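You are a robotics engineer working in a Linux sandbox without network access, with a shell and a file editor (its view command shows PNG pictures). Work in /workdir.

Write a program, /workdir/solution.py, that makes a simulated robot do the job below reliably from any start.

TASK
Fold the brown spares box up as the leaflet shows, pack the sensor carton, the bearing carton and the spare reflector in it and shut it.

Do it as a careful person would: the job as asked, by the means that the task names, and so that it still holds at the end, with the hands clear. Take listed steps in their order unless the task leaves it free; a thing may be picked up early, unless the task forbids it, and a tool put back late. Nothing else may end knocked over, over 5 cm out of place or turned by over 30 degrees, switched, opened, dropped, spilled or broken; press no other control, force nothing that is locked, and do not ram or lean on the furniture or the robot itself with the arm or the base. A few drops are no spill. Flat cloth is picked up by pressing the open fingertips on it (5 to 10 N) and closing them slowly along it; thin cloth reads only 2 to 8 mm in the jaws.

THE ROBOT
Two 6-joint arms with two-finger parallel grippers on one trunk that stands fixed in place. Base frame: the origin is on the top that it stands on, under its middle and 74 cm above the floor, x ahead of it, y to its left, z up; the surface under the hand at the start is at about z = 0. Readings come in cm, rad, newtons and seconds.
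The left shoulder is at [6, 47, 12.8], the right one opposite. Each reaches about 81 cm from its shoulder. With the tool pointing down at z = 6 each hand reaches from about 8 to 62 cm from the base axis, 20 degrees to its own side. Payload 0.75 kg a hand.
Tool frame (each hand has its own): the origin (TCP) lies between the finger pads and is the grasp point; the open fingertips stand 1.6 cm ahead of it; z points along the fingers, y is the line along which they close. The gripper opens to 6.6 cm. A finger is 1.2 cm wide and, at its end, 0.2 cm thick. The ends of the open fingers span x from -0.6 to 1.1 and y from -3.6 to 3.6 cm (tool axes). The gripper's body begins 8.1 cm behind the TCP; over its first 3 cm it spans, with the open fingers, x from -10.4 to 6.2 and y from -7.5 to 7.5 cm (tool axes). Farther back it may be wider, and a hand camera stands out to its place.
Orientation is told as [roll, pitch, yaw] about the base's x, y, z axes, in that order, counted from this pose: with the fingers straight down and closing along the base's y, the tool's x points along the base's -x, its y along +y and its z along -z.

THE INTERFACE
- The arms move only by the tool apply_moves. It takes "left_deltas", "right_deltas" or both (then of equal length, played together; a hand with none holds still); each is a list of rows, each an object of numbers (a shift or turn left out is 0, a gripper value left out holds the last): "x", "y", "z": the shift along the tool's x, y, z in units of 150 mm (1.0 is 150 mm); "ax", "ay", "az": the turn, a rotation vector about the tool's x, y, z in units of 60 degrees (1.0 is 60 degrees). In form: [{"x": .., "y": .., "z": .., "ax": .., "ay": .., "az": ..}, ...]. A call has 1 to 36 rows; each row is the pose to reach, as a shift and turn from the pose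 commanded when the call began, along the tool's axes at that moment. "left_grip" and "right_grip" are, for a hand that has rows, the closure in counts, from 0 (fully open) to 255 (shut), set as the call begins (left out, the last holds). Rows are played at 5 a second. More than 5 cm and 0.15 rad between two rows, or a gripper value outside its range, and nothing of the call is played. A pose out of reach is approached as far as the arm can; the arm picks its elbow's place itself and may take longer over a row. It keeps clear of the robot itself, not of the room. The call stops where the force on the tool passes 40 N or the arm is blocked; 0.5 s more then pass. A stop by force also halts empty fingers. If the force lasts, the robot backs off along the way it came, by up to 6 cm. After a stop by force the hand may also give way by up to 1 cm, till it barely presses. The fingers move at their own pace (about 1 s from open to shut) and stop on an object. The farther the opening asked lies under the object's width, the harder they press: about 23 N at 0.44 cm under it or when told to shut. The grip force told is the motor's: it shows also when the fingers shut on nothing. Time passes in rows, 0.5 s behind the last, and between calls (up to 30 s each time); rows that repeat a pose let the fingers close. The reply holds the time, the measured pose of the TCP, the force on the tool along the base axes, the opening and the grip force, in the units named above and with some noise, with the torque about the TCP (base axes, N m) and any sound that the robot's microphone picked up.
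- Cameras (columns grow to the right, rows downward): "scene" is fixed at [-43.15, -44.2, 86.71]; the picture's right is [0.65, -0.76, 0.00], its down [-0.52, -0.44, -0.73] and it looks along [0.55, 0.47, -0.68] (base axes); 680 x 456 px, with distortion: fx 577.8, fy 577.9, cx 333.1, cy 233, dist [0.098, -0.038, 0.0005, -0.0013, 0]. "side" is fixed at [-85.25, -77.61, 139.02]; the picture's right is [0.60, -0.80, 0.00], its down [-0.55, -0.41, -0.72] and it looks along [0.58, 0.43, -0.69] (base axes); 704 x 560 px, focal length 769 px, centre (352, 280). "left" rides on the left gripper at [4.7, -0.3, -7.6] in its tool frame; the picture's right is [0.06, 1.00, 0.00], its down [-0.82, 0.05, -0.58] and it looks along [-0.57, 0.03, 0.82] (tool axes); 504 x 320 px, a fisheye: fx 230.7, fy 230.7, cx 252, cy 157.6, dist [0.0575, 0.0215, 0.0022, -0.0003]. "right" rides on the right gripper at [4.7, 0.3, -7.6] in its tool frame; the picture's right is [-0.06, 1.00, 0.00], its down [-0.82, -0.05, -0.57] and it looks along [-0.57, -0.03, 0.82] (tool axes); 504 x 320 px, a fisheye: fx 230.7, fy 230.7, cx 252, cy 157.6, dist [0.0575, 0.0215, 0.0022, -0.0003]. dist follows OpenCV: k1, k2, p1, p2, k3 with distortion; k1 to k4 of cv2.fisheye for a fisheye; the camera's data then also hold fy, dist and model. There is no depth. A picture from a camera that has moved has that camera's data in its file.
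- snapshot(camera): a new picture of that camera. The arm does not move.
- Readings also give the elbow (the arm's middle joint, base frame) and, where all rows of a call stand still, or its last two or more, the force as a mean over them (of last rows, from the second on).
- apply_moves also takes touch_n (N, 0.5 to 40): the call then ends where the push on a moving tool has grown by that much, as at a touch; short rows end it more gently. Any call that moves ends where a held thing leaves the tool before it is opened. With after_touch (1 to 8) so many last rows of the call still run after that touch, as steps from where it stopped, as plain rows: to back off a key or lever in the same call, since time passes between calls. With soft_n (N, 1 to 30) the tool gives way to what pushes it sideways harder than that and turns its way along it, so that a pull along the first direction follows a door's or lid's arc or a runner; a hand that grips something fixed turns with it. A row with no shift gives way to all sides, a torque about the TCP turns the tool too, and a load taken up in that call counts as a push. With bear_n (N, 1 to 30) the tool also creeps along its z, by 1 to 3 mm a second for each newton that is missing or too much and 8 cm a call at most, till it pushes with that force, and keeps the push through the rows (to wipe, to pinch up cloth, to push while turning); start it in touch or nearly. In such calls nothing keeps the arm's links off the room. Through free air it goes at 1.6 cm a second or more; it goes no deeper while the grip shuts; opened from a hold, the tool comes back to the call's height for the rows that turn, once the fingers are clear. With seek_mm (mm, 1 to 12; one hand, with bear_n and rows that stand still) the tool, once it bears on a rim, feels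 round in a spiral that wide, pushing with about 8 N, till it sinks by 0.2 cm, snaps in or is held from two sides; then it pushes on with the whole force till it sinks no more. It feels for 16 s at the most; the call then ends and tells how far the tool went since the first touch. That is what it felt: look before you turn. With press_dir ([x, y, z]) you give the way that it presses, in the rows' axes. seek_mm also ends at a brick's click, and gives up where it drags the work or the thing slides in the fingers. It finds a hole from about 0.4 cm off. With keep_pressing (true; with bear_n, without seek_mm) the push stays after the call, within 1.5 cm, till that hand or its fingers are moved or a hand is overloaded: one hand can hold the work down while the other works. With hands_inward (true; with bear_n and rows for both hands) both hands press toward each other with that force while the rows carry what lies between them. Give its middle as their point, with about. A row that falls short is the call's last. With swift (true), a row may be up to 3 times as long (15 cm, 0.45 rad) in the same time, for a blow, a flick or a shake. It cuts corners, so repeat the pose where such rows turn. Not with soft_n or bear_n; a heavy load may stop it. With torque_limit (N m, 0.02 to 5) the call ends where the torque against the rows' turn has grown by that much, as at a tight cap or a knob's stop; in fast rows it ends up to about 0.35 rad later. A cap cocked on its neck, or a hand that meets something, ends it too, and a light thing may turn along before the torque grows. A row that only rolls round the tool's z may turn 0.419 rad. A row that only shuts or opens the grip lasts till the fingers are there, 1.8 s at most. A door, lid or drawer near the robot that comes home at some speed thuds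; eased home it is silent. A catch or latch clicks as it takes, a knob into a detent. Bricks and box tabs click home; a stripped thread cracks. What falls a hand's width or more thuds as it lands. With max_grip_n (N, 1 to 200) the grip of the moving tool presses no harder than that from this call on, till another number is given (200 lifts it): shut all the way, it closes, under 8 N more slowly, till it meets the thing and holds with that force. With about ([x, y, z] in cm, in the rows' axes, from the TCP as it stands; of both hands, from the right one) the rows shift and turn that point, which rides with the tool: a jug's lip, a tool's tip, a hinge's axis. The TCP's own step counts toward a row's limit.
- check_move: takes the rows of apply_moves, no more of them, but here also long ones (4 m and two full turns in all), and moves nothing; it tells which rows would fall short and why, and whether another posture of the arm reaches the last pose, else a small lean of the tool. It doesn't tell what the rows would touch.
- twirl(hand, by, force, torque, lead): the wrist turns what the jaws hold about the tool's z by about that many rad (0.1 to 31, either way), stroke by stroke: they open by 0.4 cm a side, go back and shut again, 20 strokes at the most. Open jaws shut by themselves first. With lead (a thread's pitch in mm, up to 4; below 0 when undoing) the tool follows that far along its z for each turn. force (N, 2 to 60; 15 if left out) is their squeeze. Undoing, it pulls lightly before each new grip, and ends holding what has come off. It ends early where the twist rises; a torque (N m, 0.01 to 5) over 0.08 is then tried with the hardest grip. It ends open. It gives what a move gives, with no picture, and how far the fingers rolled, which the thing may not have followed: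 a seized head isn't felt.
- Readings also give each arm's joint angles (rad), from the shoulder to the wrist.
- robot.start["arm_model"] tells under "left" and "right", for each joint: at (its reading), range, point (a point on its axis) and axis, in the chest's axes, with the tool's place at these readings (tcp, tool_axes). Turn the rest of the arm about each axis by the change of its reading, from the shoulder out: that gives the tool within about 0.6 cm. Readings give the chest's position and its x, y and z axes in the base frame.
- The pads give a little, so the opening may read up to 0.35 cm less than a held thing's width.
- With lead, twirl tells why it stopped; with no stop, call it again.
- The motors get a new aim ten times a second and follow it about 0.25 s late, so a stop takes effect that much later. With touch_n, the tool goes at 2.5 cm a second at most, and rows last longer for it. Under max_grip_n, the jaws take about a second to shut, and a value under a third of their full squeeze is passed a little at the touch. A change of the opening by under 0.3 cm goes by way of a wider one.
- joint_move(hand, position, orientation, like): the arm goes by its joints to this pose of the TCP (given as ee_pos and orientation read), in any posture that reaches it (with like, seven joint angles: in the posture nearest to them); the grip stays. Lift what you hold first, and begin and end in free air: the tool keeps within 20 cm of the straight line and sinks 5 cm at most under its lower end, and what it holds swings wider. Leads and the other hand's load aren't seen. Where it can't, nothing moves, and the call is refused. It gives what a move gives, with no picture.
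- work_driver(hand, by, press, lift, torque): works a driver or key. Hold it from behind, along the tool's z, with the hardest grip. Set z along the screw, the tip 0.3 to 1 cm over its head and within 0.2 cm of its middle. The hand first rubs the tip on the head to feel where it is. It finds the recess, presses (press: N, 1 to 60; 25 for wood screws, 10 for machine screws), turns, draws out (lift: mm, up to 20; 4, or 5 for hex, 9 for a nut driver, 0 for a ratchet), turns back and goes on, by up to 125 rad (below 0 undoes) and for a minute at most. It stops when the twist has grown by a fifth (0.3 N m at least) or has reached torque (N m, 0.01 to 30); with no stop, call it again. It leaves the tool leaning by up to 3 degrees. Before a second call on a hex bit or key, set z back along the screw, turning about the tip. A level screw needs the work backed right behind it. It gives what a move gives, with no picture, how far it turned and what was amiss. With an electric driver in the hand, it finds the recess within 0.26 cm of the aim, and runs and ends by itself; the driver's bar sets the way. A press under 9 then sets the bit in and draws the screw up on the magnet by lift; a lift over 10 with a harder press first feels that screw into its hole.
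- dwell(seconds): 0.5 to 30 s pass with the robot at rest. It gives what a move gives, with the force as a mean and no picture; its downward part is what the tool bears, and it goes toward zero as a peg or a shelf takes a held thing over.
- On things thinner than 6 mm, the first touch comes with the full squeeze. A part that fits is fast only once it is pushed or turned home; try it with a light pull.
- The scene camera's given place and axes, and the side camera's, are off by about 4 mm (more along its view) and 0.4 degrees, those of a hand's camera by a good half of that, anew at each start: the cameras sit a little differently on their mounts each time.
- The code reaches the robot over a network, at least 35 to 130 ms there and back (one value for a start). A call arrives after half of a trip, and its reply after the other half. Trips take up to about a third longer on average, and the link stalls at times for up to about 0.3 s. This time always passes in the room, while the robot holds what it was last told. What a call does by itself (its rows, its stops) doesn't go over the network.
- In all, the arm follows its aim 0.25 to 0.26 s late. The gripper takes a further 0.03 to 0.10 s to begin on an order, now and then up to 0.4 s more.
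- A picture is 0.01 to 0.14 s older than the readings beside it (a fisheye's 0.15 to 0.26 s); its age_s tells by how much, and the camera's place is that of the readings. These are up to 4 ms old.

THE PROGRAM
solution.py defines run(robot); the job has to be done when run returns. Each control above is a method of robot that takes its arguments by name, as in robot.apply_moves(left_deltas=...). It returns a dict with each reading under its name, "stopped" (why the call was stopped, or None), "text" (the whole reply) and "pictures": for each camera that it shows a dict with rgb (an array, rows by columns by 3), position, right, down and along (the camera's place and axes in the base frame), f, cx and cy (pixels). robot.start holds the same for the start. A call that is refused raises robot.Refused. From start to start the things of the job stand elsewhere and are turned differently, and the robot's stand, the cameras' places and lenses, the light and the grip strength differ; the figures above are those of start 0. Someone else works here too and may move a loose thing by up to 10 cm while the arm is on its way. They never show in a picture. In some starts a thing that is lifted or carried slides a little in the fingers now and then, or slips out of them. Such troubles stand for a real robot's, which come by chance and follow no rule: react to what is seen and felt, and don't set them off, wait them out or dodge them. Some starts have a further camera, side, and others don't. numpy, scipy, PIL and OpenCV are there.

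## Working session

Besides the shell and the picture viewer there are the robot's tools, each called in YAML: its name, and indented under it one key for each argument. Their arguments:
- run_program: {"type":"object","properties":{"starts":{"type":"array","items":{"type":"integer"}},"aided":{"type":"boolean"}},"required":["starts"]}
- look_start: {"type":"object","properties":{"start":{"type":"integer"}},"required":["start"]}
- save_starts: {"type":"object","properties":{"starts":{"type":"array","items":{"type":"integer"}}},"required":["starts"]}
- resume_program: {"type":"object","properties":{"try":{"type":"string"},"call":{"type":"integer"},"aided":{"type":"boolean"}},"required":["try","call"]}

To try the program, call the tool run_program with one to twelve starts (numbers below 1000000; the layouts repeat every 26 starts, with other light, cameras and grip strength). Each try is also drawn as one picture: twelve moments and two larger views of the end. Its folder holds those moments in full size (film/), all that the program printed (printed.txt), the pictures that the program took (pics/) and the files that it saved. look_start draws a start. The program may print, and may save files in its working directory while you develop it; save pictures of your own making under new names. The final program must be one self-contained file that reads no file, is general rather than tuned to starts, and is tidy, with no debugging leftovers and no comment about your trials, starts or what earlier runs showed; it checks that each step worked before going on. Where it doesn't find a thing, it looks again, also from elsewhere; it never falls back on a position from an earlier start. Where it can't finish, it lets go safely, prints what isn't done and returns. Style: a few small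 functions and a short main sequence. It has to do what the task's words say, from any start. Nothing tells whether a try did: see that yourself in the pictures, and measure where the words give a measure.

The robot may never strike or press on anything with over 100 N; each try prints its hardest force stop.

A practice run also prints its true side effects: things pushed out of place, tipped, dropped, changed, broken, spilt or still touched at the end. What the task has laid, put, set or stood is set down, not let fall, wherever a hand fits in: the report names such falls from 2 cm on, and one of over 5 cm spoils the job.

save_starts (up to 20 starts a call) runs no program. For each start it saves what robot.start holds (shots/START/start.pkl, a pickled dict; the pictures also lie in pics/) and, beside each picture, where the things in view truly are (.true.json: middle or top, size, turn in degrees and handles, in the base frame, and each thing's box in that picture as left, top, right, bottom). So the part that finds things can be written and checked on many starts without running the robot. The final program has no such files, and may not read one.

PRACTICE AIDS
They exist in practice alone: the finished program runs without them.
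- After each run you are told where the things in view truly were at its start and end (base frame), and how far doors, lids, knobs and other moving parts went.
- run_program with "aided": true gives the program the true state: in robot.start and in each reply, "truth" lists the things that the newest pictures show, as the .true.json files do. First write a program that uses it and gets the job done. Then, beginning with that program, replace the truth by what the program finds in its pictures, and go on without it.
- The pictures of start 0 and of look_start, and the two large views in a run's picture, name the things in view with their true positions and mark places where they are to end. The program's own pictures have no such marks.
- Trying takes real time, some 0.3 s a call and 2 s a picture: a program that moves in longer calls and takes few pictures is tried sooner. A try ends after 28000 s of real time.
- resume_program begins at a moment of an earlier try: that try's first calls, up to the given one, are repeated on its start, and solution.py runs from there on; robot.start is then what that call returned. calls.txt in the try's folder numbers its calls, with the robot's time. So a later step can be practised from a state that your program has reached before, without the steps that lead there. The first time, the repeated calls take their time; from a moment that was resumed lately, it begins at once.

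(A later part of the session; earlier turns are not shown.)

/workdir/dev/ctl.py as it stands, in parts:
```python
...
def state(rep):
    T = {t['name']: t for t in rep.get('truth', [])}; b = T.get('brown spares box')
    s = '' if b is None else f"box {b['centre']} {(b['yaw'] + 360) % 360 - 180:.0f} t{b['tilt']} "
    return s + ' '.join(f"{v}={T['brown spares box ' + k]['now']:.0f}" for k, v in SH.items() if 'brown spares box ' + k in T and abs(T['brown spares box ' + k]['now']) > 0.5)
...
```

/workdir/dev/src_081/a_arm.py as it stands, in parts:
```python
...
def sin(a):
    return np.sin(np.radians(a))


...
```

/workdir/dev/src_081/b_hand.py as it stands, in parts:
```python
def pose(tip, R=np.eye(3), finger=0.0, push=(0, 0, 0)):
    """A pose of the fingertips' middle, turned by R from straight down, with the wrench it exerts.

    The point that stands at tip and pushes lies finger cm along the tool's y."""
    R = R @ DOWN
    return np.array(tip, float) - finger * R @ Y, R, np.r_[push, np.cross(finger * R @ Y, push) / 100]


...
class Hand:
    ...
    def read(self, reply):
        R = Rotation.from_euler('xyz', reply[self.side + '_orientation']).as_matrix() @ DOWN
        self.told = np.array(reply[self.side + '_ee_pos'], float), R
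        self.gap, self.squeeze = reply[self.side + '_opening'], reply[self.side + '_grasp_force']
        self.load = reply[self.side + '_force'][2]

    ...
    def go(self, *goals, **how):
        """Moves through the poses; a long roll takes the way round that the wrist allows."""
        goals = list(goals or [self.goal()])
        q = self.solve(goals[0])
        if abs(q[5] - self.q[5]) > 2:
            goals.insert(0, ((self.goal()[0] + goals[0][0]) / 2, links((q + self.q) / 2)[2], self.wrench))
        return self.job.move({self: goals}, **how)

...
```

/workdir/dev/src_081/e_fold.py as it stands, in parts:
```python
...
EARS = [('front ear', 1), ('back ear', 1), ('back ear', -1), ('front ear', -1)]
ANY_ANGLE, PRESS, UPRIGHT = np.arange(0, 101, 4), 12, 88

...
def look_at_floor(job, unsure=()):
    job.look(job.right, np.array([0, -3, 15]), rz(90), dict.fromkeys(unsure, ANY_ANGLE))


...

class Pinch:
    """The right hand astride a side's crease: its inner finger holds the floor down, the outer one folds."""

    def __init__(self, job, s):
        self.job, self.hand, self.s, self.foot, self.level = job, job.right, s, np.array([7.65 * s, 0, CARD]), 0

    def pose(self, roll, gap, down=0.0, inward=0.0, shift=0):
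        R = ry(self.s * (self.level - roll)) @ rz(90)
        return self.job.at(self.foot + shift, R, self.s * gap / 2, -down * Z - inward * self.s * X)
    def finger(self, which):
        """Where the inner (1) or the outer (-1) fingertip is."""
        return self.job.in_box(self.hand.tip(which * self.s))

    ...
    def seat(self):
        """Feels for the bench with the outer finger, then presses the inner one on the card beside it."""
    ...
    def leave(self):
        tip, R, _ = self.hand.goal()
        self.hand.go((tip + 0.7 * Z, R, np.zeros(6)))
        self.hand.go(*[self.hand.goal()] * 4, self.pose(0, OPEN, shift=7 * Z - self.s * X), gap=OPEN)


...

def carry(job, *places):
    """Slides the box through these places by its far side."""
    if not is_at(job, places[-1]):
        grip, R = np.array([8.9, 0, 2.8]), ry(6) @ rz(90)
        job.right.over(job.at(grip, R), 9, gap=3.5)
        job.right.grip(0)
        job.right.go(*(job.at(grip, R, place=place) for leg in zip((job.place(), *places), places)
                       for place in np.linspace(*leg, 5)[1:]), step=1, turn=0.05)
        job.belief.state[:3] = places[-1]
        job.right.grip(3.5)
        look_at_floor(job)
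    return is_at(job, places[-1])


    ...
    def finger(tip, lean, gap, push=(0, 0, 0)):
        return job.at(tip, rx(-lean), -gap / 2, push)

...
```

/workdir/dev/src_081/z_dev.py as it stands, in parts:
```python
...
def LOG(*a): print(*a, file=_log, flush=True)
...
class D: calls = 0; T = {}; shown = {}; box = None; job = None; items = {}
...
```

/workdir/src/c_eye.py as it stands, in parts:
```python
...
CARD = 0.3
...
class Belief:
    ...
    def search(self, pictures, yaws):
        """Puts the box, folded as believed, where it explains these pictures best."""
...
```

```bash
cd /workdir && cat > SD <<'E'
#!/bin/bash
# SD RUN START.. : nip (n), roll (r) and hold (h) readings of the side strokes
for s in "${@:2}"; do echo "== $s"; f=runs/$1_start$s; python3 - $f <<'P'
import sys,re
L=open(sys.argv[1]+'/log.txt').read().split('\n'); on=False; out=''; n=0; last=None
for l in L:
    if re.match(r'# [45] ',l): on=True
    if re.match(r'# 6 ',l): on=False
    if not on: continue
    if l.startswith('V') and 'S' in l: out+='\n'+re.sub(r' ok \d+ [\d.]+','',re.sub(r'\] \[[^]]*\]',']',l)); n=0
    elif l.startswith('!!'): out+=' '+l[:50]
    m=re.match(r'  (\d+) (\w+):(\d+) r \S+ \S+ F(\S+) w(\S+)(.*)',l)
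    if m:
        if m[2]=='stroke':
            n=n+1 if last=='stroke' else 1
            a=re.search(r'S[+-]=(-?\d+)',m[6])
            if n<=3: out+=(' | F'+m[4].split(',')[2]+' ' if n==1 else '>')+m[5]+(f'={a[1]}' if a else '')
            elif a: out+=f'~{a[1]}'
        last=m[2]
print(out[1:])
P
done
E
./SD 081 52 53 54 55 63 64 68 71 75
```

```text
== 52
V 68 [ 17.4 -17.2  -1.6] S+=0/0 | F14 5.68/8>4.76/0>4.32/0
V 83 [ 17.  -17.2  -2.3] S+=1/0 | F12 5.61/7>4.56/0>4.32/0
V 98 [ 16.5 -17.6  -2.3] S+=1/0 | F14 5.58/8>5.51/8=16>5.51/8~3 | F13 5.44/7>4.49/7=46>4.45/8~22 | F15 4.25/13=18>4.18/14=63>4.18/14~34~31 | F15 0.20/18=85>0.58/18=130>0.68/19~87
V 135 [ 15.7 -17.9  -2.4] S+=76/75
V 139 [ 15.7 -17.9  -2.4] S-=2/0 | F26 5.47/8>5.44/8=16>5.44/8~2 | F18 5.44/7>4.62/4=48>4.45/8=47~22 | F19 4.11/14>3.98/12=68>3.94/12~36~35 | F22 0.24/17=82>0.75/20=128>0.75/17~87
V 185 [ 20.6 -17.    0.4] S-=76/74
== 53
V 69 [ 16.3 -17.5   1.8] S+=-0/0 | F13 5.31/6>5.25/8=15>5.25/8~0 | F12 5.70/9>3.33/0>3.33/0
V 94 [ 15.7 -18.    1. ] S+=-0/0 | F14 5.40/9>5.37/10=13>4.32/0=0
V 109 [ 15.4 -18.4   0.3] S+=-0/0 | F14 5.55/8>4.50/0>4.38/0
V 124 [ 15.2 -18.6  -0.8] S+=-0/0 | F12 5.10/9>5.07/7=15>5.07/8~2 | F13 5.70/6>3.39/0=12>3.36/0
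V 149 [ 14.3 -19.1  -2.3] S+=13/12 | F14 5.01/9>4.89/9=28>4.89/9~13 | F11 5.64/8>4.29/6=58>4.29/6~30 | F2 2.58/2=51 !! 172 stroke:708 stopped in row 8 (right hand): t>0.21/20=85>0.30/21=132~86
V 184 [ 13.  -19.5  -3.2] S+=80/79
V 188 [ 13.1 -19.5  -3.1] S-=0/0 | F15 5.61/9>5.28/0>4.32/0
V 212 [ 20.4 -17.2   1. ] S-=-1/0 | F24 5.79/5>5.70/8=16>4.32/0=0
V 227 [ 20.2 -17.4   1.3] S-=-1/0 | F26 5.70/6>5.64/8=17>5.64/8~3 | F15 5.58/8>4.47/2=46>4.44/9~22 | F17 4.20/12>4.02/11=67>4.02/12~36~34 | F21 0.21/19=86>0.48/22=131>0.39/19~87
V 264 [ 21.1 -17.5   1. ] S-=79/78
== 54
V 69 [ 17.2 -17.2  -0.1] S+=3/0 | F11 5.38/6>4.84/0>4.45/0
V 84 [ 16.6 -17.5  -1.1] S+=1/0 | F12 5.54/9>4.84/0>4.41/0
V 99 [ 16.2 -17.7  -2.2] S+=3/0 | F13 5.54/7>4.68/0>4.37/0
V 114 [ 15.8 -18.   -2.9] S+=1/0 | F14 5.26/9>5.19/8=14>5.19/7~0 | F12 5.66/7>3.35/0>3.35/0
V 139 [ 15.1 -18.5  -4.4] S+=1/0 | F15 5.69/10>5.38/0>4.37/0
V 154 [ 14.8 -18.8  -5.4] S+=1/0 | F14 5.15/6>4.41/0>4.37/0
V 169 [ 13.9 -19.   -6.6] S+=0/0 | F13 5.30/7>4.33/0>4.33/0
V 184 [ 13.5 -19.3  -7. ] S+=0/0 | F13 5.46/9>4.80/0>4.41/0
V 199 [ 13.  -19.6  -7.8] S+=0/0 | F14 5.30/9>4.95/0>4.33/0
V 214 [ 12.8 -20.   -8.7] S+=0/0 | F14 5.42/9>5.38/7=15>4.33/0=0
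== 55
V 69 [ 16.1 -17.3  -0.9] S+=1/0 | F13 5.58/7>4.40/0>4.38/0
V 84 [ 15.9 -17.5  -1.1] S+=1/0 | F14 5.65/7>4.97/0>4.35/0
V 99 [ 15.6 -17.6  -1.8] S+=1/0 | F13 5.67/8>5.62/7=16>4.40/0=0
V 114 [ 14.9 -18.   -2.4] S+=0/0 | F12 5.60/7>5.53/8=16>5.50/7~2 | F14 5.45/7>4.42/7=47>4.42/7~23 | F12 4.00/12>3.85/13=68>3.85/12~37 | F10 0.20/24=86>0.25/24=133>0.33/24~88
V 151 [ 14.2 -18.1  -3.1] S+=77/78
V 155 [ 14.2 -18.1  -3.1] S-=5/0 | F17 6.00/7>5.58/0>4.35/0
V 179 [ 20.2 -17.1   0.7] S-=-1/0 | F16 5.88/7>5.78/7=16>4.38/0=3
V 194 [ 20.4 -17.3   0.8] S-=0/3 | F12 5.90/7>5.83/7=19>5.83/7~6 | F15 5.72/8>4.45/4=50>4.42/7~24 | F17 3.90/14=27>3.77/13=73>3.75/13~40 | F19 0.20/25=84>0.35/24=132>0.38/24~87
V 231 [ 21.5 -17.4   0.3] S-=80/78
== 63
V 69 [ 15.7 -17.2  -1.3] S+=1/0 | F15 5.76/7>5.66/8=16>5.66/7~3 | F14 5.62/8>4.67/6=50>4.43/7=47~23~21 | F16 4.07/13=23>4.01/12=68>4.01/13~36~34 | F13 0.23/20=84>0.36/23=132>0.51/26~87
V 106 [ 14.7 -17.4  -1.8] S+=77/77
V 110 [ 14.8 -17.3  -1.8] S-=6/0 | F16 5.95/8>5.87/7=17>5.85/8~4 | F15 5.91/7>4.60/0=23>3.40/0
V 141 [ 21.  -17.3  -0.5] S-=16/22 | F17 5.38/7>3.95/7=68>3.95/7~36 | F18 2.72/4=51>0.25/18=86>0.40/22=132~87
V 165 [ 21.8 -17.5  -2.3] S-=80/78
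== 64
V 68 [ 16.3 -17.2  -1.7] S+=0/0 | F16 5.42/8>5.38/7=15>5.35/6~2 | F16 4.96/7>4.47/10=46>4.47/10~22~20 | F14 4.28/12>4.09/12=65>4.09/13~35~32 | F16 0.23/33=82>0.29/23=132>0.44/20~87
V 105 [ 15.4 -17.6  -2.4] S+=78/77
V 109 [ 15.4 -17.6  -2.4] S-=1/0 | F17 5.84/6>5.75/8=16>5.73/7~3 | F14 5.61/8>3.72/0=22>3.40/0
V 140 [ 21.4 -17.2   0.9] S-=21/22 | F17 5.04/11>3.76/13=70>3.67/12~38 | F21 0.27/18=81>0.44/22=131>0.55/20~87
V 163 [ 22.5 -17.2   0.4] S-=77/76
== 68
V 82 [ 16.7 -17.4   0.2] S+=1/0 | F14 5.28/8>5.21/8=15>5.21/8~2 | F14 5.76/9>4.61/1=45>3.25/0=20
V 107 [ 15.4 -18.1  -0.6] S+=21/20 | F12 4.09/9=24>3.93/13=69>3.92/13~37~35 | F16 0.26/18=81>0.59/19=130>0.65/19~87
V 130 [ 14.3 -18.2  -0.3] S+=76/76
V 134 [ 14.3 -18.2  -0.3] S-=1/0 | F19 5.78/8>5.69/8=17>5.69/7~3 | F14 5.63/8>3.41/0=20>3.41/0
V 165 [ 20.8 -17.2   1. ] S-=16/20 | F25 5.26/8>4.12/4=66>4.08/8~34 | F-0 2.54/1=52 !! 178 stroke:708 stopped in row 8 (right hand): t !! 179 stroke:708 stopped in row 1 (right hand): t !! 180 stroke:708 stopped in row 1 (right hand): t>0.22/18=85>0.72/20=128~87
V 192 [ 21.6 -17.8   0.6] S-=77/76
== 71
V 81 [ 17.2 -18.   -4.2] S+=1/0 | F14 5.54/9>4.42/0>4.42/0
V 96 [ 16.9 -18.2  -5.3] S+=1/0 | F12 5.38/6>4.40/0>4.38/0
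V 111 [ 16.  -18.4  -6.4] S+=2/0 | F12 5.50/6>4.44/0>4.44/0
V 126 [ 15.6 -18.5  -7. ] S+=1/0 | F13 5.26/8>5.12/8=15>5.12/8~2 | F13 5.84/5>3.49/0=10>3.30/0
V 151 [ 14.8 -19.   -8.7] S+=9/10 | F12 5.12/8>5.07/6=24>5.05/5~10 | F9 5.61/7>4.45/8=50>4.44/8~25 | F14 3.68/12=28>3.60/14=74>3.60/14~54~40 | F14 0.22/18=85>0.39/20=132>0.50/18~87
V 191 [ 13.3 -19.5  -8.9] S+=78/77
V 195 [ 13.4 -19.5  -8.7] S-=1/0 | F26 5.38/7>4.35/0>4.35/0
V 219 [ 19.7 -17.2   1.1] S-=1/0 | F24 5.61/9>5.54/6=16>5.54/6~2 | F17 5.59/8>3.72/0=18>3.40/0
V 241 [ 20.  -17.4   0.9] S-=15/18 | F16 5.21/8>4.19/7=62>4.19/7~32 | F1 2.52/3=53 !! 254 stroke:708 stopped in row 8 (right hand): t>0.27/16=82>0.76/20=128~87
V 266 [ 20.3 -17.5   0.8] S-=78/75
== 75
V 82 [ 16.  -17.4  -0.3] S+=4/0 | F15 5.64/8>5.55/8=16>5.55/8~3 | F14 5.55/8>4.62/7=51>4.44/8=48~23 | F14 4.17/14>4.08/13=66>4.05/13~35~33 | F17 0.24/25=83>0.57/17=130>0.66/18~87
V 119 [ 15.2 -17.6  -1.1] S+=75/76
V 123 [ 15.4 -17.5  -0.8] S-=2/0 | F19 5.91/7>5.82/8=17>5.82/8~4 | F16 5.85/7>4.77/3=51>3.33/0=24
V 154 [ 20.9 -17.4  -0.1] S-=23/24 | F18 3.87/12=29>3.48/12=78>3.39/12~63~43 | F23 0.21/16=86>0.78/18=128>0.63/14=129~87
V 177 [ 21.8 -17.2  -0.2] S-=78/76
```

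```bash
cd /workdir && for r in 075 077; do ./SD $r $(ls -d runs/${r}_* | sed 's/.*start//') | grep -E 'S.=-?[0-9]/|==' | cut -c1-100 | sed -E 's/V [0-9]+ \[[^]]*\]//' | tr '\n' ';' | sed 's/;==/\n/g' | cut -c1-420; echo; done; diff dev/src_075/e_fold.py src/e_fold.py | head -80
```

```text
== 10; S+=0/0 | F13 5.29/7>5.22/9=15>5.22/8~2 | F11 4.53/7>4.51/9=46>4.49/8~21 !! ; S-=1/0 | F21 5.68/9>5.61/9=17>5.61/9~3 | F16 5.63/8>4.42/9=46>4.42/9~22 | 
 11; S+=1/0 | F15 5.70/9>5.60/7=16>5.60/6~2 | F15 5.28/10>4.48/8=47>4.48/7~23 | ; S-=1/0 | F13 5.70/10>5.60/7=16>5.60/7~2 | F11 5.31/5>3.46/0=16>3.46/0
 13; S+=1/0 | F12 5.68/6>5.61/8=16>5.61/7~3 | F13 5.58/8>4.46/6=45>4.46/7~21~19 ; S-=0/0 | F27 5.78/8>5.71/6=16>5.71/6~3 | F18 5.74/6>4.12/0=22>3.37/0
 14; S+=1/0 | F12 5.61/5>5.54/8=16>5.53/8~2 | F13 5.47/10>4.54/4=45>4.47/7~21~19; S-=1/0 | F23 5.87/9>5.80/7=17>5.80/6~3 | F16 5.81/8>4.93/3=53>3.33/0=23
 15; S+=1/0 | F13 5.04/8>4.99/7=14>4.97/7~0 | F12 4.21/8>3.20/0>3.20/0; S+=2/0 | F13 5.15/7>4.37/0>4.37/0; S+=4/0 | F15 5.84/8>5.75/7=16>4.37/0=1; S+=3/1 | F14 5.68/7>5.61/7=17>5.59/8~3 | F12 5.20/8>4.44/8=48>4.44/8~22 | ; S-=-1/0 | F23 5.84/7>5.75/7=17>5.75/7~4 | F17 5.80/8>4.55/3=50>4.42/7=48~2
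 17; S+=0/0 | F13 5.70/8>4.51/0>4.40/0; S+=0/0 | F14 5.11/8>5.03/6=14>5.03/6~0 | F13 4.33/6>3.22/0>3.22/0; S+=1/0 | F14 5.70/8>5.62/5=16>5.62/9~2 | F14 5.37/8>4.48/6=46>4.48/5~22 | ; S-=-0/0 | F22 5.51/9>5.44/7=16>5.44/7~3 | F16 5.44/8>4.44/0=22>3.37/0
 18; S+=1/0 | F14 5.47/7>5.40/7=16>5.40/7~2 | F11 4.75/8>4.48/8=47>4.48/8~23 | ; S-=0/0 | F31 5.47/7>5.43/7=16>5.43/7~2 | F22 5.32/7>4.79/6=52>4.45/7=49~24
 20
 7; S+=2/0 | F13 5.61/9>5.54/8=16>5.54/8~2 | F12 5.41/8>4.47/4=47>4.42/8~22 | F; S-=1/0 | F32 5.57/9>5.50/8=16>5.50/8~3 | F21 5.52/8>4.77/4=52>4.44/8=47~23
 8; S+=0/0 | F15 4.92/8>4.83/8=14>4.83/7~0 | F11 4.05/7>3.24/0>3.24/0; S+=2/0 | F14 5.43/7>5.37/8=15>5.34/7~2 | F13 4.95/7>4.50/8=47>4.50/7~22 | ; S-=0/0 | F31 5.52/7>5.46/8=16>5.46/8~3 | F18 5.49/7>4.77/4=53>4.47/7=48~22;

== 20; S+=1/0 | F12 5.54/6>4.56/0>4.41/0; S+=1/0 | F12 5.77/7>4.45/0>4.41/0; S+=2/0 | F14 5.42/9>5.34/7=15>5.34/7~0 | F12 5.07/9>3.31/0=6>3.31/0; S+=8/6 | F13 5.42/9>5.34/7=23>5.34/7~7 | F11 5.62/6>4.45/8=51>4.45/7~25 | ; S-=0/0 | F18 5.73/7>4.45/0>4.45/0; S-=-1/0 | F28 5.81/9>5.73/7=17>5.73/7 !! REFUSED stroke 718 -1 is not a nu; S-=3/4 | F26 5.97/6>5.85/8=21>5.85/7 !! REFUSED stroke 718 -6 is not a num; S-=9/8 | F1
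 21; S+=2/0 | F14 5.65/7>4.47/0>4.29/0; S+=3/0 | F13 5.16/7>5.10/7=15>5.10/8~2 | F13 5.74/8>3.33/0=10>3.33/0; S+=8/10 | F11 5.16/8>5.10/8=26>5.10/7~11 | F12 5.77/7>4.38/8=57>4.38/8~29 ; S-=-0/1 | F12 5.54/7>5.10/0>4.35/0; S-=-1/0 | F17 5.74/7>5.68/7=16>5.65/8~3 | F13 5.57/7>3.54/0=18>3.42/0
 22; S+=2/0 | F15 5.89/9>5.81/8=17>5.81/8 !! REFUSED stroke 718 -4 is not a numb; S+=5/3 | F12 5.22/9>5.15/8=18>5.15/8~5 | F12 5.66/7>4.48/7=48>4.48/8~23 | F; S-=-1/0 | F29 5.62/7>5.54/7=16>5.54/7~3 | F13 5.54/8>3.50/0=18>3.38/0
 23; S+=0/0 | F13 5.34/6>5.27/8=15>5.27/8~2 | F14 5.85/9>3.37/0=19>3.26/0; S-=1/0 | F19 5.88/5>5.81/7=17>5.81/7 !! REFUSED stroke 718 -4 is not a num; S-=3/4 | F0 6.09/0 !! 185 stroke:704 stopped in row 4 (right hand): t !! F; S-=7/4 | F17 5.85/8>5.78/6=20>5.78/5 !! REFUSED stroke 718 -3 is not a num; S-=8/7 | F18 5.75/7>5.64/8=23>5.64/7~8 | F15 5.68/6>4.42/8=51>4.39/7~25 | 
 24; S+=1/0 | F14 5.13/5>5.08/8=15>5.08/8~0 | F11 5.63/8>3.37/0=3>3.37/0; S+=4/3 | F15 5.24/9>5.18/8=19>5.18/7~5 | F13 5.78/6>4.45/10=48>4.45/9~23~20; S-=1/0 | F35 5.56/8>5.49/7=16>5.49/7~3 | F19 5.53/9>4.45/7=47>4.43/6~22 | 
 25; S+=1/0 | F13 5.30/9>5.24/7=15>5.24/8~0 | F13 5.51/6>4.22/0=18>3.26/0; S-=1/0 | F16 5.95/7>4.45/0>4.39/0; S-=-0/0 | F20 5.81/9>5.75/6=17>5.75/6 !! REFUSED stroke 718 -2 is not a nu; S-=5/4 | F14 5.85/9>5.78/6=21>5.75/5 !! REFUSED stroke 718 -2 is not a num; S-=7/8 | F15 5.78/7>5.68/8=24>5.68/8~9 | F12 5.68/9>3.77/0=20>3.47/0
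 30; S+=2/0 | F14 5.40/7>5.32/8=15>5.32/9~2 | F14 5.85/7>3.95/0=18>3.31/0; S-=1/0 | F23 5.81/10>5.78/8=17>5.74/7 !! REFUSED stroke 718 -2 is not a nu; S-=3/3 | F32 5.59/9>5.51/7=19>5.51/6~5 | F17 5.55/7>4.45/9=49>4.45/9~23 | 
 31; S+=0/0 | F15 5.46/8>5.40/7=16>5.37/8~2 | F12 4.80/8>4.50/7=47>4.50/8~22 | F; S-=-0/1 | F18 5.82/8>5.73/8=17>5.73/8 !! REFUSED stroke 718 -1 is not a nu; S-=4/4 | F17 5.70/7>5.61/8=20>5.61/8~6 | F14 5.58/8>4.41/9=50>4.41/9~24 | 
 32; S+=0/0 | F14 5.62/6>5.54/9=16>5.52/9~3 | F13 5.54/8>4.49/4=47>4.44/9~21 | F; S-=-0/0 | F13 5.74/6>5.66/8=16>5.66/8~2 | F13 5.69/8>4.13/0=19>3.46/0
 35; S+=1/0 | F16 5.70/10>5.63/7=16>5.61/8~3 | F13 5.27/8>4.49/8=47>4.49/8~22 | ; S-=0/0 | F18 5.75/6>5.68/8=17>5.68/8~4 | F14 5.68/8>3.81/0=19>3.38/0;

56c56
<     if is_at(job, FLAT_PLACE):
---
>     if is_at(job, FLAT_PLACE, (1.2, 1.2, 5)):
58c58,59
<     start, end = job.place(), np.array(FLAT_PLACE)
---
>     start = job.place()
>     end = FLAT_PLACE + np.clip(FLAT_PLACE - start, -2.5, 2.5) * Z  # the soft arms trail in the turn
124a126,132
>     def step_in(self, distance):
>         """Sets the inner finger back from the crease, toward which it has crept."""
>         self.hand.go(self.pose(0, OPEN), self.pose(0, OPEN, shift=0.3 * Z), step=0.3)
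>         self.foot[0] -= self.s * distance
>         self.hand.go(self.pose(0, OPEN, shift=0.3 * Z), self.pose(0, OPEN), step=0.3)
>         self.bear()
> 
130c138
<         hand.go(*(self.pose(0, g, PRESS) for g in np.linspace(OPEN, gap, int((OPEN - gap) / 1.2) + 3)),
---
>         hand.go(*(self.pose(0, g, PRESS) for g in np.linspace(hand.gap, gap, int((hand.gap - gap) / 1.2) + 3)),
133,134c141,142
<         if gap < least + 0.1:
<             return False
---
>         if gap < least + (0.1 if clamp else 0.3):
>             return rest > 20 and not clamp  # the outer finger has slid under a steep side, which can be clamped now
143c151,152
<         hand.go(*(self.pose(roll, g, 6) for g in np.linspace(gap, OPEN, int((OPEN - gap) / 1.2) + 2)), gap=OPEN, squeeze=squeeze)
---
>         for opening in min(gap + 0.9, OPEN), OPEN:
>             hand.go(*[self.pose(roll, opening, 6)] * 2, gap=opening, squeeze=squeeze)
144a154,155
>         if not rest and gap < 5.35:
>             self.step_in(5.8 - gap)
163c174
<     for needed_below, *stroke in (14, 0, 1, 9, 13), (18, 5, 2, 9, 44), (34, 23, 2.5, 14, 44), (90, 39, 1, 20, 54):
---
>     for needed_below, *stroke in (14, 0, 1, 9, 13), (18, 5, 2, 9, 44), (28, 23, 2.5, 14, 44), (90, 39, 1, 20, 54):
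408c419,420
<     job.expect({wing: 88})
---
>     held = hand.squeeze > 1
>     job.expect({wing: 88 if held else 80})
412c424
<     return job.angle(wing) > 83
---
>     return held and job.angle(wing) > 83
```

```bash
cd /workdir && cat > dev/s1.py <<'E'
def experiment(job):
    hand = job.right
    look_at_floor(job)
    for press, squeeze, inward, bias in (12, 9, 3, 0), (12, 9, 3, 0.7), (18, 9, 3, 0), (18, 13, 3, 0), (12, 9, 0, 0):
        global PRESS
        PRESS = press
        job.belief.state[:3] = D.box + [-0.2, -0.2, 0]
        p = Pinch(job, 1); p.seat(); bench = p.finger(-1)[2]
        def say(t): LOG('X', t, 'in', p.finger(1).round(2), 'out', p.finger(-1).round(2), f'w{hand.gap:.2f}/{hand.squeeze:.0f} F{hand.load:.0f}', 'S', D.T['S+'], f"edge {4.8 * sin(D.T['S+']):.2f} slip {p.finger(-1)[2] - bench - 4.8 * sin(D.T['S+']):.2f}", D.box.round(1))
        say(f'== {press} {squeeze} {inward} {bias} level {p.level:.1f}')
        p.level += bias
        hand.go(*(p.pose(0, g, PRESS) for g in np.linspace(hand.gap, 5.4, 3)), *[p.pose(0, 5.4, PRESS, inward)] * 3, gap=4.4, squeeze=squeeze)
        gap = hand.gap; say('nip')
        for a in 0, 2, 4, 6, 8:
            hand.go(p.pose(a, gap, PRESS, inward)); say(a)
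            if hand.gap < 4.6: break
        hand.go(p.pose(0, gap, PRESS))
        p.leave()
E
./mk 99 081_start54 4 +s1
```

```text
resume at call 65
```

resume_program:
  try: "runs/081_start54"
  call: 65
  aided: true

```text
start 54: the program ran to its end; ended at 240 s after 74 calls; force stops 0; side effects: none; picture: runs/082_start54/film.png
truly, at the start (base frame, cm): brown spares box middle [19.4, -12.6, 0.2], turned -166.0 degrees; sensor carton middle [8.8, 20.6, 1.5], turned 100.0 degrees; brown spares box inside top [19.5, -12.8, 0.3], turned -166.0 degrees; bearing carton middle [16.7, 21.6, 1.4], turned 100.0 degrees; spare reflector middle [24.7, 22.6, 1.3], turned 93.0 degrees; leaflet middle [47.3, -12.3, 13.3], turned -83.0 degrees; brown spares box left side middle [30.2, -9.9, 0.2], turned to 0.0 degrees (shut 90.0, open 0.0); brown spares box left front ear middle [27.5, 0.5, 0.2], turned to -0.0 degrees (shut 90.0, open 0.0); brown spares box left back ear middle [32.7, -20.2, 0.2], turned to 0.0 degrees (shut 90.0, open 0.0); orange wiper middle [35.2, 45.7, 1.9], its own corners [[25.3, 43.6, 2.6], [26.5, 51.3, 0.1], [45.1, 55.6, 0.1], [32.3, 41.2, 1.0]], 28% lying open; brown spares box front wall middle [16.9, -2.4, 0.2], turned to -0.0 degrees (shut 90.0, open 0.0); brown spares box wall top middle [16.2, 0.3, 0.2], turned to -0.0 degrees (shut 90.0, open 0.0); brown spares box back wall middle [22.0, -22.9, 0.2], turned to -0.0 degrees (shut 90.0, open 0.0); brown spares box inner wall middle [15.5, 2.9, 0.2], turned to 0.0 degrees (shut 90.0, open 0.0); blue t-shirt middle [57.2, 47.6, 4.6], its own corners (two of the hem, then the upper outer ends) [[47.3, 51.9, 0.2], [50.5, 50.0, 0.1], [47.5, 43.6, 3.1], [47.5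, 45.1, 0.4]], the middle of its top edge [63.0, 45.4, 7.9], 13% lying open; brown spares box left lid wing middle [34.3, -30.5, 0.2], turned to 0.0 degrees (shut 90.0, open 0.0)
truly, at the end (base frame, cm): brown spares box middle [13.4, -18.6, 0.2], turned 179.0 degrees; sensor carton middle [8.8, 20.6, 1.5], turned 100.0 degrees; brown spares box inside top [13.3, -18.8, 0.3], turned 179.0 degrees; bearing carton middle [16.7, 21.6, 1.4], turned 100.0 degrees; spare reflector middle [24.7, 22.6, 1.3], turned 93.0 degrees; brown spares box left side middle [24.4, -18.9, 0.2], turned to 0.2 degrees (shut 90.0, open 0.0); brown spares box left front ear middle [24.7, -8.1, 0.2], turned to 0.2 degrees (shut 90.0, open 0.0); brown spares box left back ear middle [24.2, -29.4, 0.2], turned to 0.1 degrees (shut 90.0, open 0.0); brown spares box front wall middle [13.6, -8.0, 0.2], turned to 0.1 degrees (shut 90.0, open 0.0); brown spares box back wall middle [13.1, -29.2, 0.2], turned to -0.0 degrees (shut 90.0, open 0.0); brown spares box wall top middle [13.7, -5.3, 0.2], turned to -0.1 degrees (shut 90.0, open 0.0); brown spares box inner wall middle [13.7, -2.6, 0.2], turned to 0.1 degrees (shut 90.0, open 0.0); orange wiper middle [35.2, 45.7, 1.9], its own corners [[25.3, 43.6, 2.6], [26.5, 51.3, 0.1], [45.1, 55.6, 0.1], [32.3, 41.2, 1.0]], 28% lying open; leaflet middle [47.3, -12.3, 13.3], turned -83.0 degrees; brown spares box left lid wing middle [22.9, -39.8, 0.2], turned to 0.1 degrees (shut 90.0, open 0.0); brown spares box right side middle [2.3, -18.4, 0.2], turned to 0.2 degrees (shut 90.0, open 0.0)
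truly, parts that move: brown spares box left side turns from 90 (shut) to 0 (open) degrees: 0 at the start, 0 to 10.6 on the way, 0.2 at the end; brown spares box left front ear turns from 90 (shut) to 0 (open) degrees: -0 at the start, -0 to 0.2 on the way, 0.2 at the end; brown spares box left back ear turns from 90 (shut) to 0 (open) degrees: 0 at the start, 0 to 0.1 on the way, 0.1 at the end; brown spares box front wall turns from 90 (shut) to 0 (open) degrees: -0 at the start, -0 to 0.2 on the way, 0.1 at the end; brown spares box wall top turns from 90 (shut) to 0 (open) degrees: -0 at the start, -0.1 to -0 on the way, -0.1 at the end; brown spares box back wall turns from 90 (shut) to 0 (open) degrees: -0 at the start, -0 to 0.1 on the way, -0 at the end; brown spares box inner wall turns from 90 (shut) to 0 (open) degrees: 0 at the start, 0 to 0.2 on the way, 0.1 at the end; brown spares box left lid wing turns from 90 (shut) to 0 (open) degrees: 0 at the start, 0 to 0.1 on the way, 0.1 at the end
```

```bash
cd /workdir; grep '^X' runs/082_start54/log.txt | tr -s ' '
```

```text
X == 12 9 3 0 level 2.3 in [ 7.58 -0.26 0.21] out [14.13 -0.27 -0.04] w6.55/0 F16 S 0.1 edge 0.01 slip -0.01 [ 17.4 -17. 0. ]
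X nip in [ 7.51 -0.7 0.21] out [13.13 -0.73 -0.02] w5.62/7 F11 S 0.5 edge 0.04 slip -0.02 [ 17. -17.2 0. ]
X 0 in [ 7.46 -0.65 0.21] out [13.07 -0.67 -0.02] w5.62/7 F12 S 0.5 edge 0.04 slip -0.02 [ 17. -17.2 0. ]
X 2 in [ 7.35 -0.61 0.24] out [12.97 -0.67 0.18] w5.62/6 F14 S 3.0 edge 0.25 slip -0.03 [ 17. -17.2 0. ]
X 4 in [ 7.31 -0.6 0.24] out [12.93 -0.63 0.35] w5.62/6 F13 S 5.0 edge 0.42 slip -0.02 [ 17. -17.2 0. ]
X 6 in [ 7.34 -0.61 0.25] out [12.91 -0.62 0.58] w5.58/6 F14 S 7.6 edge 0.63 slip -0.01 [ 16.9 -17.2 0. ]
X 8 in [ 7.33 -0.6 0.26] out [12.88 -0.62 0.77] w5.58/6 F14 S 9.8 edge 0.82 slip -0.00 [ 16.9 -17.2 0. ]
X == 12 9 3 0.7 level 2.7 in [ 7.72 -0.01 0.24] out [14.26 0.01 -0.05] w6.55/0 F19 S 0.3 edge 0.03 slip -0.03 [ 16.5 -17.3 0. ]
X nip in [ 8.22 -0.24 0.21] out [13.47 -0.27 -0.05] w5.26/8 F14 S 0.1 edge 0.01 slip -0.01 [ 16.4 -17.4 0. ]
X 0 in [ 8.2 -0.25 0.21] out [13.45 -0.28 -0.04] w5.26/8 F13 S 0.1 edge 0.01 slip -0.00 [ 16.4 -17.4 0. ]
X 2 in [ 7.88 -0.14 0.24] out [13.1 -0.22 0.13] w5.23/7 F17 S 2.3 edge 0.19 slip -0.01 [ 16.2 -17.4 -1. ]
X 4 in [ 7.86 -0.17 0.23] out [13.09 -0.24 0.3 ] w5.23/6 F15 S 4.4 edge 0.37 slip -0.02 [ 16.2 -17.4 0. ]
X 6 in [ 7.85 -0.19 0.24] out [13.07 -0.25 0.49] w5.23/6 F15 S 6.5 edge 0.54 slip -0.01 [ 16.2 -17.4 0. ]
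X 8 in [ 7.86 -0.19 0.23] out [13.07 -0.24 0.67] w5.23/6 F15 S 8.8 edge 0.73 slip -0.02 [ 16.2 -17.4 0. ]
X == 18 9 3 0 level 2.5 in [ 7.58 -0.26 0.19] out [14.13 -0.29 -0.04] w6.55/0 F22 S 0.3 edge 0.03 slip -0.03 [ 15.5 -17.5 0. ]
X nip in [ 7.51 -0.7 0.17] out [13.32 -0.79 -0.05] w5.81/10 F18 S 0.5 edge 0.04 slip -0.05 [ 15.3 -17.8 -1. ]
X 0 in [ 7.41 -0.63 0.17] out [13.22 -0.71 -0.05] w5.81/9 F20 S 0.5 edge 0.04 slip -0.05 [ 15.3 -17.8 -1. ]
X 2 in [ 7.32 -0.61 0.24] out [13.13 -0.74 0.17] w5.81/9 F21 S 3.1 edge 0.26 slip -0.05 [ 15.3 -17.8 -1. ]
X 4 in [ 7.34 -0.63 0.23] out [13.15 -0.74 0.35] w5.81/10 F22 S 5.3 edge 0.44 slip -0.05 [ 15.3 -17.8 -1. ]
X 6 in [ 7.33 -0.63 0.24] out [13.09 -0.72 0.56] w5.77/8 F22 S 7.7 edge 0.64 slip -0.04 [ 15.3 -17.8 0. ]
X 8 in [ 7.32 -0.64 0.24] out [13.06 -0.73 0.79] w5.77/8 F22 S 10.6 edge 0.88 slip -0.05 [ 15.3 -17.8 0. ]
X == 18 13 3 0 level 2.6 in [ 7.85 -0.22 0.24] out [14.4 -0.15 -0.03] w6.55/0 F21 S 0.4 edge 0.03 slip -0.03 [ 14.6 -18. 0. ]
X nip in [ 8.16 -0.68 0.2 ] out [13.45 -0.76 -0.03] w5.30/10 F18 S 0.5 edge 0.04 slip -0.04 [ 14.6 -18.1 -2. ]
X 0 in [ 8.14 -0.69 0.2 ] out [13.44 -0.76 -0.05] w5.30/10 F19 S 0.5 edge 0.04 slip -0.05 [ 14.6 -18.1 -2. ]
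X 2 in [ 7.9 -0.63 0.24] out [13.2 -0.71 0.17] w5.30/10 F19 S 3.0 edge 0.25 slip -0.05 [ 14.5 -18.2 -1. ]
X 4 in [ 7.91 -0.64 0.24] out [13.21 -0.72 0.34] w5.30/11 F20 S 5.0 edge 0.42 slip -0.05 [ 14.5 -18.2 -1. ]
X 6 in [ 7.91 -0.63 0.23] out [13.16 -0.7 0.53] w5.26/13 F21 S 7.5 edge 0.63 slip -0.07 [ 14.5 -18.2 -1. ]
X 8 in [ 7.91 -0.63 0.22] out [13.15 -0.7 0.66] w5.26/12 F21 S 9.3 edge 0.78 slip -0.08 [ 14.5 -18.2 -1. ]
X == 12 9 0 0 level 2.2 in [7.78 0.01 0.22] out [14.36 0.04 -0.05] w6.59/0 F16 S 0.4 edge 0.03 slip -0.03 [ 13.9 -18.4 -1. ]
X nip in [ 8.19 -0.25 0.22] out [13.77 -0.28 0.03] w5.58/6 F11 S 1.1 edge 0.09 slip -0.02 [ 14.1 -18.4 -2. ]
X 0 in [ 8.14 -0.21 0.22] out [13.72 -0.24 0.03] w5.58/7 F11 S 1.1 edge 0.09 slip -0.02 [ 14.1 -18.4 -2. ]
X 2 in [ 8. -0.17 0.26] out [13.58 -0.23 0.22] w5.58/7 F10 S 3.3 edge 0.28 slip -0.01 [ 14.1 -18.4 -2. ]
X 4 in [ 7.99 -0.19 0.26] out [13.57 -0.23 0.43] w5.58/6 F10 S 5.9 edge 0.49 slip -0.02 [ 14.1 -18.4 -2. ]
X 6 in [ 8.01 -0.18 0.25] out [13.54 -0.22 0.57] w5.54/6 F10 S 7.7 edge 0.64 slip -0.03 [ 14.1 -18.4 -2. ]
X 8 in [ 7.99 -0.23 0.28] out [13.51 -0.25 0.82] w5.54/6 F10 S 10.2 edge 0.85 slip 0.01 [ 14.1 -18.4 -2. ]
```

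```bash
cd /workdir && python3 - <<'E'
import re,glob
for f in sorted(glob.glob('runs/081_*/log.txt'))+sorted(glob.glob('runs/075_*/log.txt'))[:6]:
    on=0; out=''
    for l in open(f):
        m=re.match(r'# (\d+) ',l)
        if m: on=m[1]=='5'
        m=re.match(r'  (\d+) (\w+):(\d+) r \S+ \S+ F(\S+) w(\S+)(.*)',l)
        if on and m and m[2] in('stroke','bear','seat'): out+={'stroke':' ','bear':' b','seat':' s'}[m[2]]+m[4].split(',')[2]
    print(f[5:16],out[:260])
E
./C 081_start68 172 184 | cut -c1-190
```

```text
081_start32 
081_start52  s1 s14 s21 b26 b7 26 21 20 10 9 11 b18 18 14 12 11 5 8 b16 19 19 19 8 8 13 b16 22 22 20 12
081_start53  s1 s13 s18 b16 b18 15 16 14 s2 s18 s28 b25 b8 24 21 20 s1 s20 s18 b23 b6 26 21 22 11 11 10 b14 15 13 12 14 6 10 b17 17 20 19 8 8 10 b13 21 20 19 10
081_start54 
081_start55  s1 s14 s24 b21 b18 17 15 14 s1 s7 s15 b19 b19 16 14 11 s1 s15 s23 b23 b15 12 16 18 6 5 4 b13 15 10 9 10 6 8 b15 17 16 15 4 5 4 b11 19 20 19 8
081_start63  s0 s13 s18 b22 b15 16 17 16 8 8 7 b12 15 6 1 s2 s13 s15 b20 b21 17 8 8 11 2 2 b10 18 22 17 17 10
081_start64  s1 s12 s21 b17 b16 17 17 16 9 8 10 b16 14 4 1 s2 s17 s25 b22 b17 17 12 14 9 4 6 b11 21 19 18 8
081_start68  s1 s15 s20 b23 b10 19 16 17 8 8 7 b16 14 -0 0 s1 s12 s19 b26 b6 25 12 9 11 6 6 b11 -0 17 19 18 9
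081_start71  s1 s17 s27 b31 b5 26 16 16 s1 s15 s21 b25 b8 24 22 23 11 9 9 b16 17 4 3 s0 s14 s20 b21 b11 16 10 8 10 3 8 b12 1 25 22 21 12
081_start75  s1 s11 s20 b20 b21 19 17 17 10 8 3 b12 16 10 2 s1 s15 s17 b22 b16 18 16 15 3 1 0 b8 23 21 18 10
075_start10  s-0 s14 s21 b24 b9 21 18 19 8 5 b14 16 9 10 3 3 b14 15 18 17 4 8 b16 21 19 18 7
075_start11  s1 s10 s19 b22 b13 13 15 15 5 8 b12 11 1 2 s1 s17 s23 b28 b3 27 22 22 8 11 b17 15 12 11 8 7 b16 17 s2 s17 s25 b23 b15 15 s0 s11 s20 b22 b15 0 s1 s13 s18 b21 b19 19 s1 s12 s21 b24 b10 14 12 11 s2 s8 s17 b18 b18 17 17 17 7
075_start13  s1 s10 s21 b27 b6 27 21 21 11 5 b20 18 3 2 s1 s14 s24 b22 b14 12 9 8 4 2 b15 0 s1 s8 s19 b23 b10 19 13 12 8
075_start14  s1 s16 s22 b22 b10 23 19 18 10 9 b16 16 14 2 s1 s14 s20 b27 b6 26 12 13 8 9 b15 21 20 20 8
075_start15  s1 s15 s22 b29 b6 23 19 18 10 9 b14 17 9 11 5 10 b17 17 18 16 4 7 b16 24 20 18 9
075_start17  s2 s13 s20 b24 b8 22 18 17 4 2 b14 16 9 4 s1 s18 s21 b22 b15 16 17 16 3 7 b12 20 20 17 7
  172 stroke:713 r -10.0,-0.4,1.7 e-0.2,-0.4,-0.4 F-4,-4,12 w4.12/4 box 21.5,-17.5,1.0 S-=66
  173 stroke:714 r -9.9,-0.4,1.7 e-0.2,-0.3,-0.4 F-4,-3,9 w4.08/8
  174 stroke:722 r -10.2,-0.3,2.0 e-0.5,-0.3,-0.0 F-3,-4,11 w4.82/0 S-=34
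  175 stroke:722 r -10.5,-0.2,2.5 e-0.2,-0.2,-0.0 F1,1,6 w6.53/0 box 21.8,-17.3,1.0
  176 stroke:723 r -11.5,-0.1,0.2 e-0.4,-0.1,-0.0 F-2,2,6 w6.56/0
  177 bear:679 r -11.4,-0.2,0.1 e-0.3,-0.1,-0.0 F-1,2,11 w6.59/0
  178 stroke:708 r -9.6,-0.2,0.2 e0.6,-0.2,0.1 F-1,-0,-0 w2.54/1 S-=52
!! 178 stroke:708 stopped in row 8 (right hand): the held thing left the tool; the commanded pose is now the measured one
  179 stroke:708 l 12.0,62.1,21.5 e-0.2,0.0,-0.3 F0,-1,-0 w6.60/0 r -9.7,-0.1,0.2 e0.5,-0.1,0.1 F1,-0,6 w3.17/4 S-=43
!! 179 stroke:708 stopped in row 1 (right hand): the held thing left the tool; the commanded pose is now the measured one
  180 stroke:708 l 12.3,62.0,21.8 e0.1,-0.1,0.0 F2,-0,2 w6.60/0 r -9.6,-0.1,0.2 e0.7,-0.0,0.1 F-0,-0,-1 w2.81/2 S-=49
!! 180 stroke:708 stopped in row 1 (right hand): the held thing left the tool; the commanded pose is now the measured one
  181 stroke:708 l 12.2,62.0,21.8 e-0.0,-0.1,0.1 F1,-1,1 w6.60/0 r -9.6,-0.0,0.2 e0.7,-0.0,0.1 F3,5,16 w2.62/5 box 21.5,-17.5,0.0 S-=51
  182 stroke:708 r -8.5,-0.2,0.3 e-0.4,-0.1,0.0 F-7,2,17 w0.22/18 S-=85
  183 stroke:713 r -8.0,-0.3,0.4 e-0.1,-0.3,0.1 F-8,-2,19 w0.72/20 box 22.2,-17.4,1.0 S-=128
  184 stroke:714 r -7.8,-0.3,0.5 e0.0,-0.2,0.1 F-6,-2,18 w0.65/16
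```

```bash
cd /workdir && python3 - <<'E'
import re
p='/workdir/src/e_fold.py'; s=open(p).read()
a,b=s.index('class Pinch'),s.index('def carry')
t=s[a:b].replace('PRESS','self.press')
t=t.replace("np.array([7.65 * s, 0, CARD]), 0\n","np.array([7.65 * s, 0, CARD]), 0\n        self.press = 17 if s > 0 else 12  # near the shoulder, the joints' friction adds more to the force that is read\n")
t=t.replace("hand.go(*(self.pose(a, gap, self.press, 3) for a in np.r_[0, np.linspace(0, roll, 8)]), turn=0.06)","hand.go(self.pose(0, gap, self.press, 3),\n                *(self.pose(a, gap, press, 3) for a, press in np.linspace((0, self.press), (roll, 12 if clamp else 19), 8)), turn=0.06)")
t=t.replace("(14, 0, 1, 9, 13), (18, 5, 2, 9, 44)","(14, 0, 1, 12, 13), (18, 5, 2, 12, 44)")
s=s[:a]+t+s[b:]
s=s.replace("ANY_ANGLE, PRESS, UPRIGHT = np.arange(0, 101, 4), 12, 88","ANY_ANGLE, UPRIGHT = np.arange(0, 101, 4), 88")
open(p,'w').write(s)
E
grep -n PRESS src/*.py; ./mk 6
```

```text
(no output)
```

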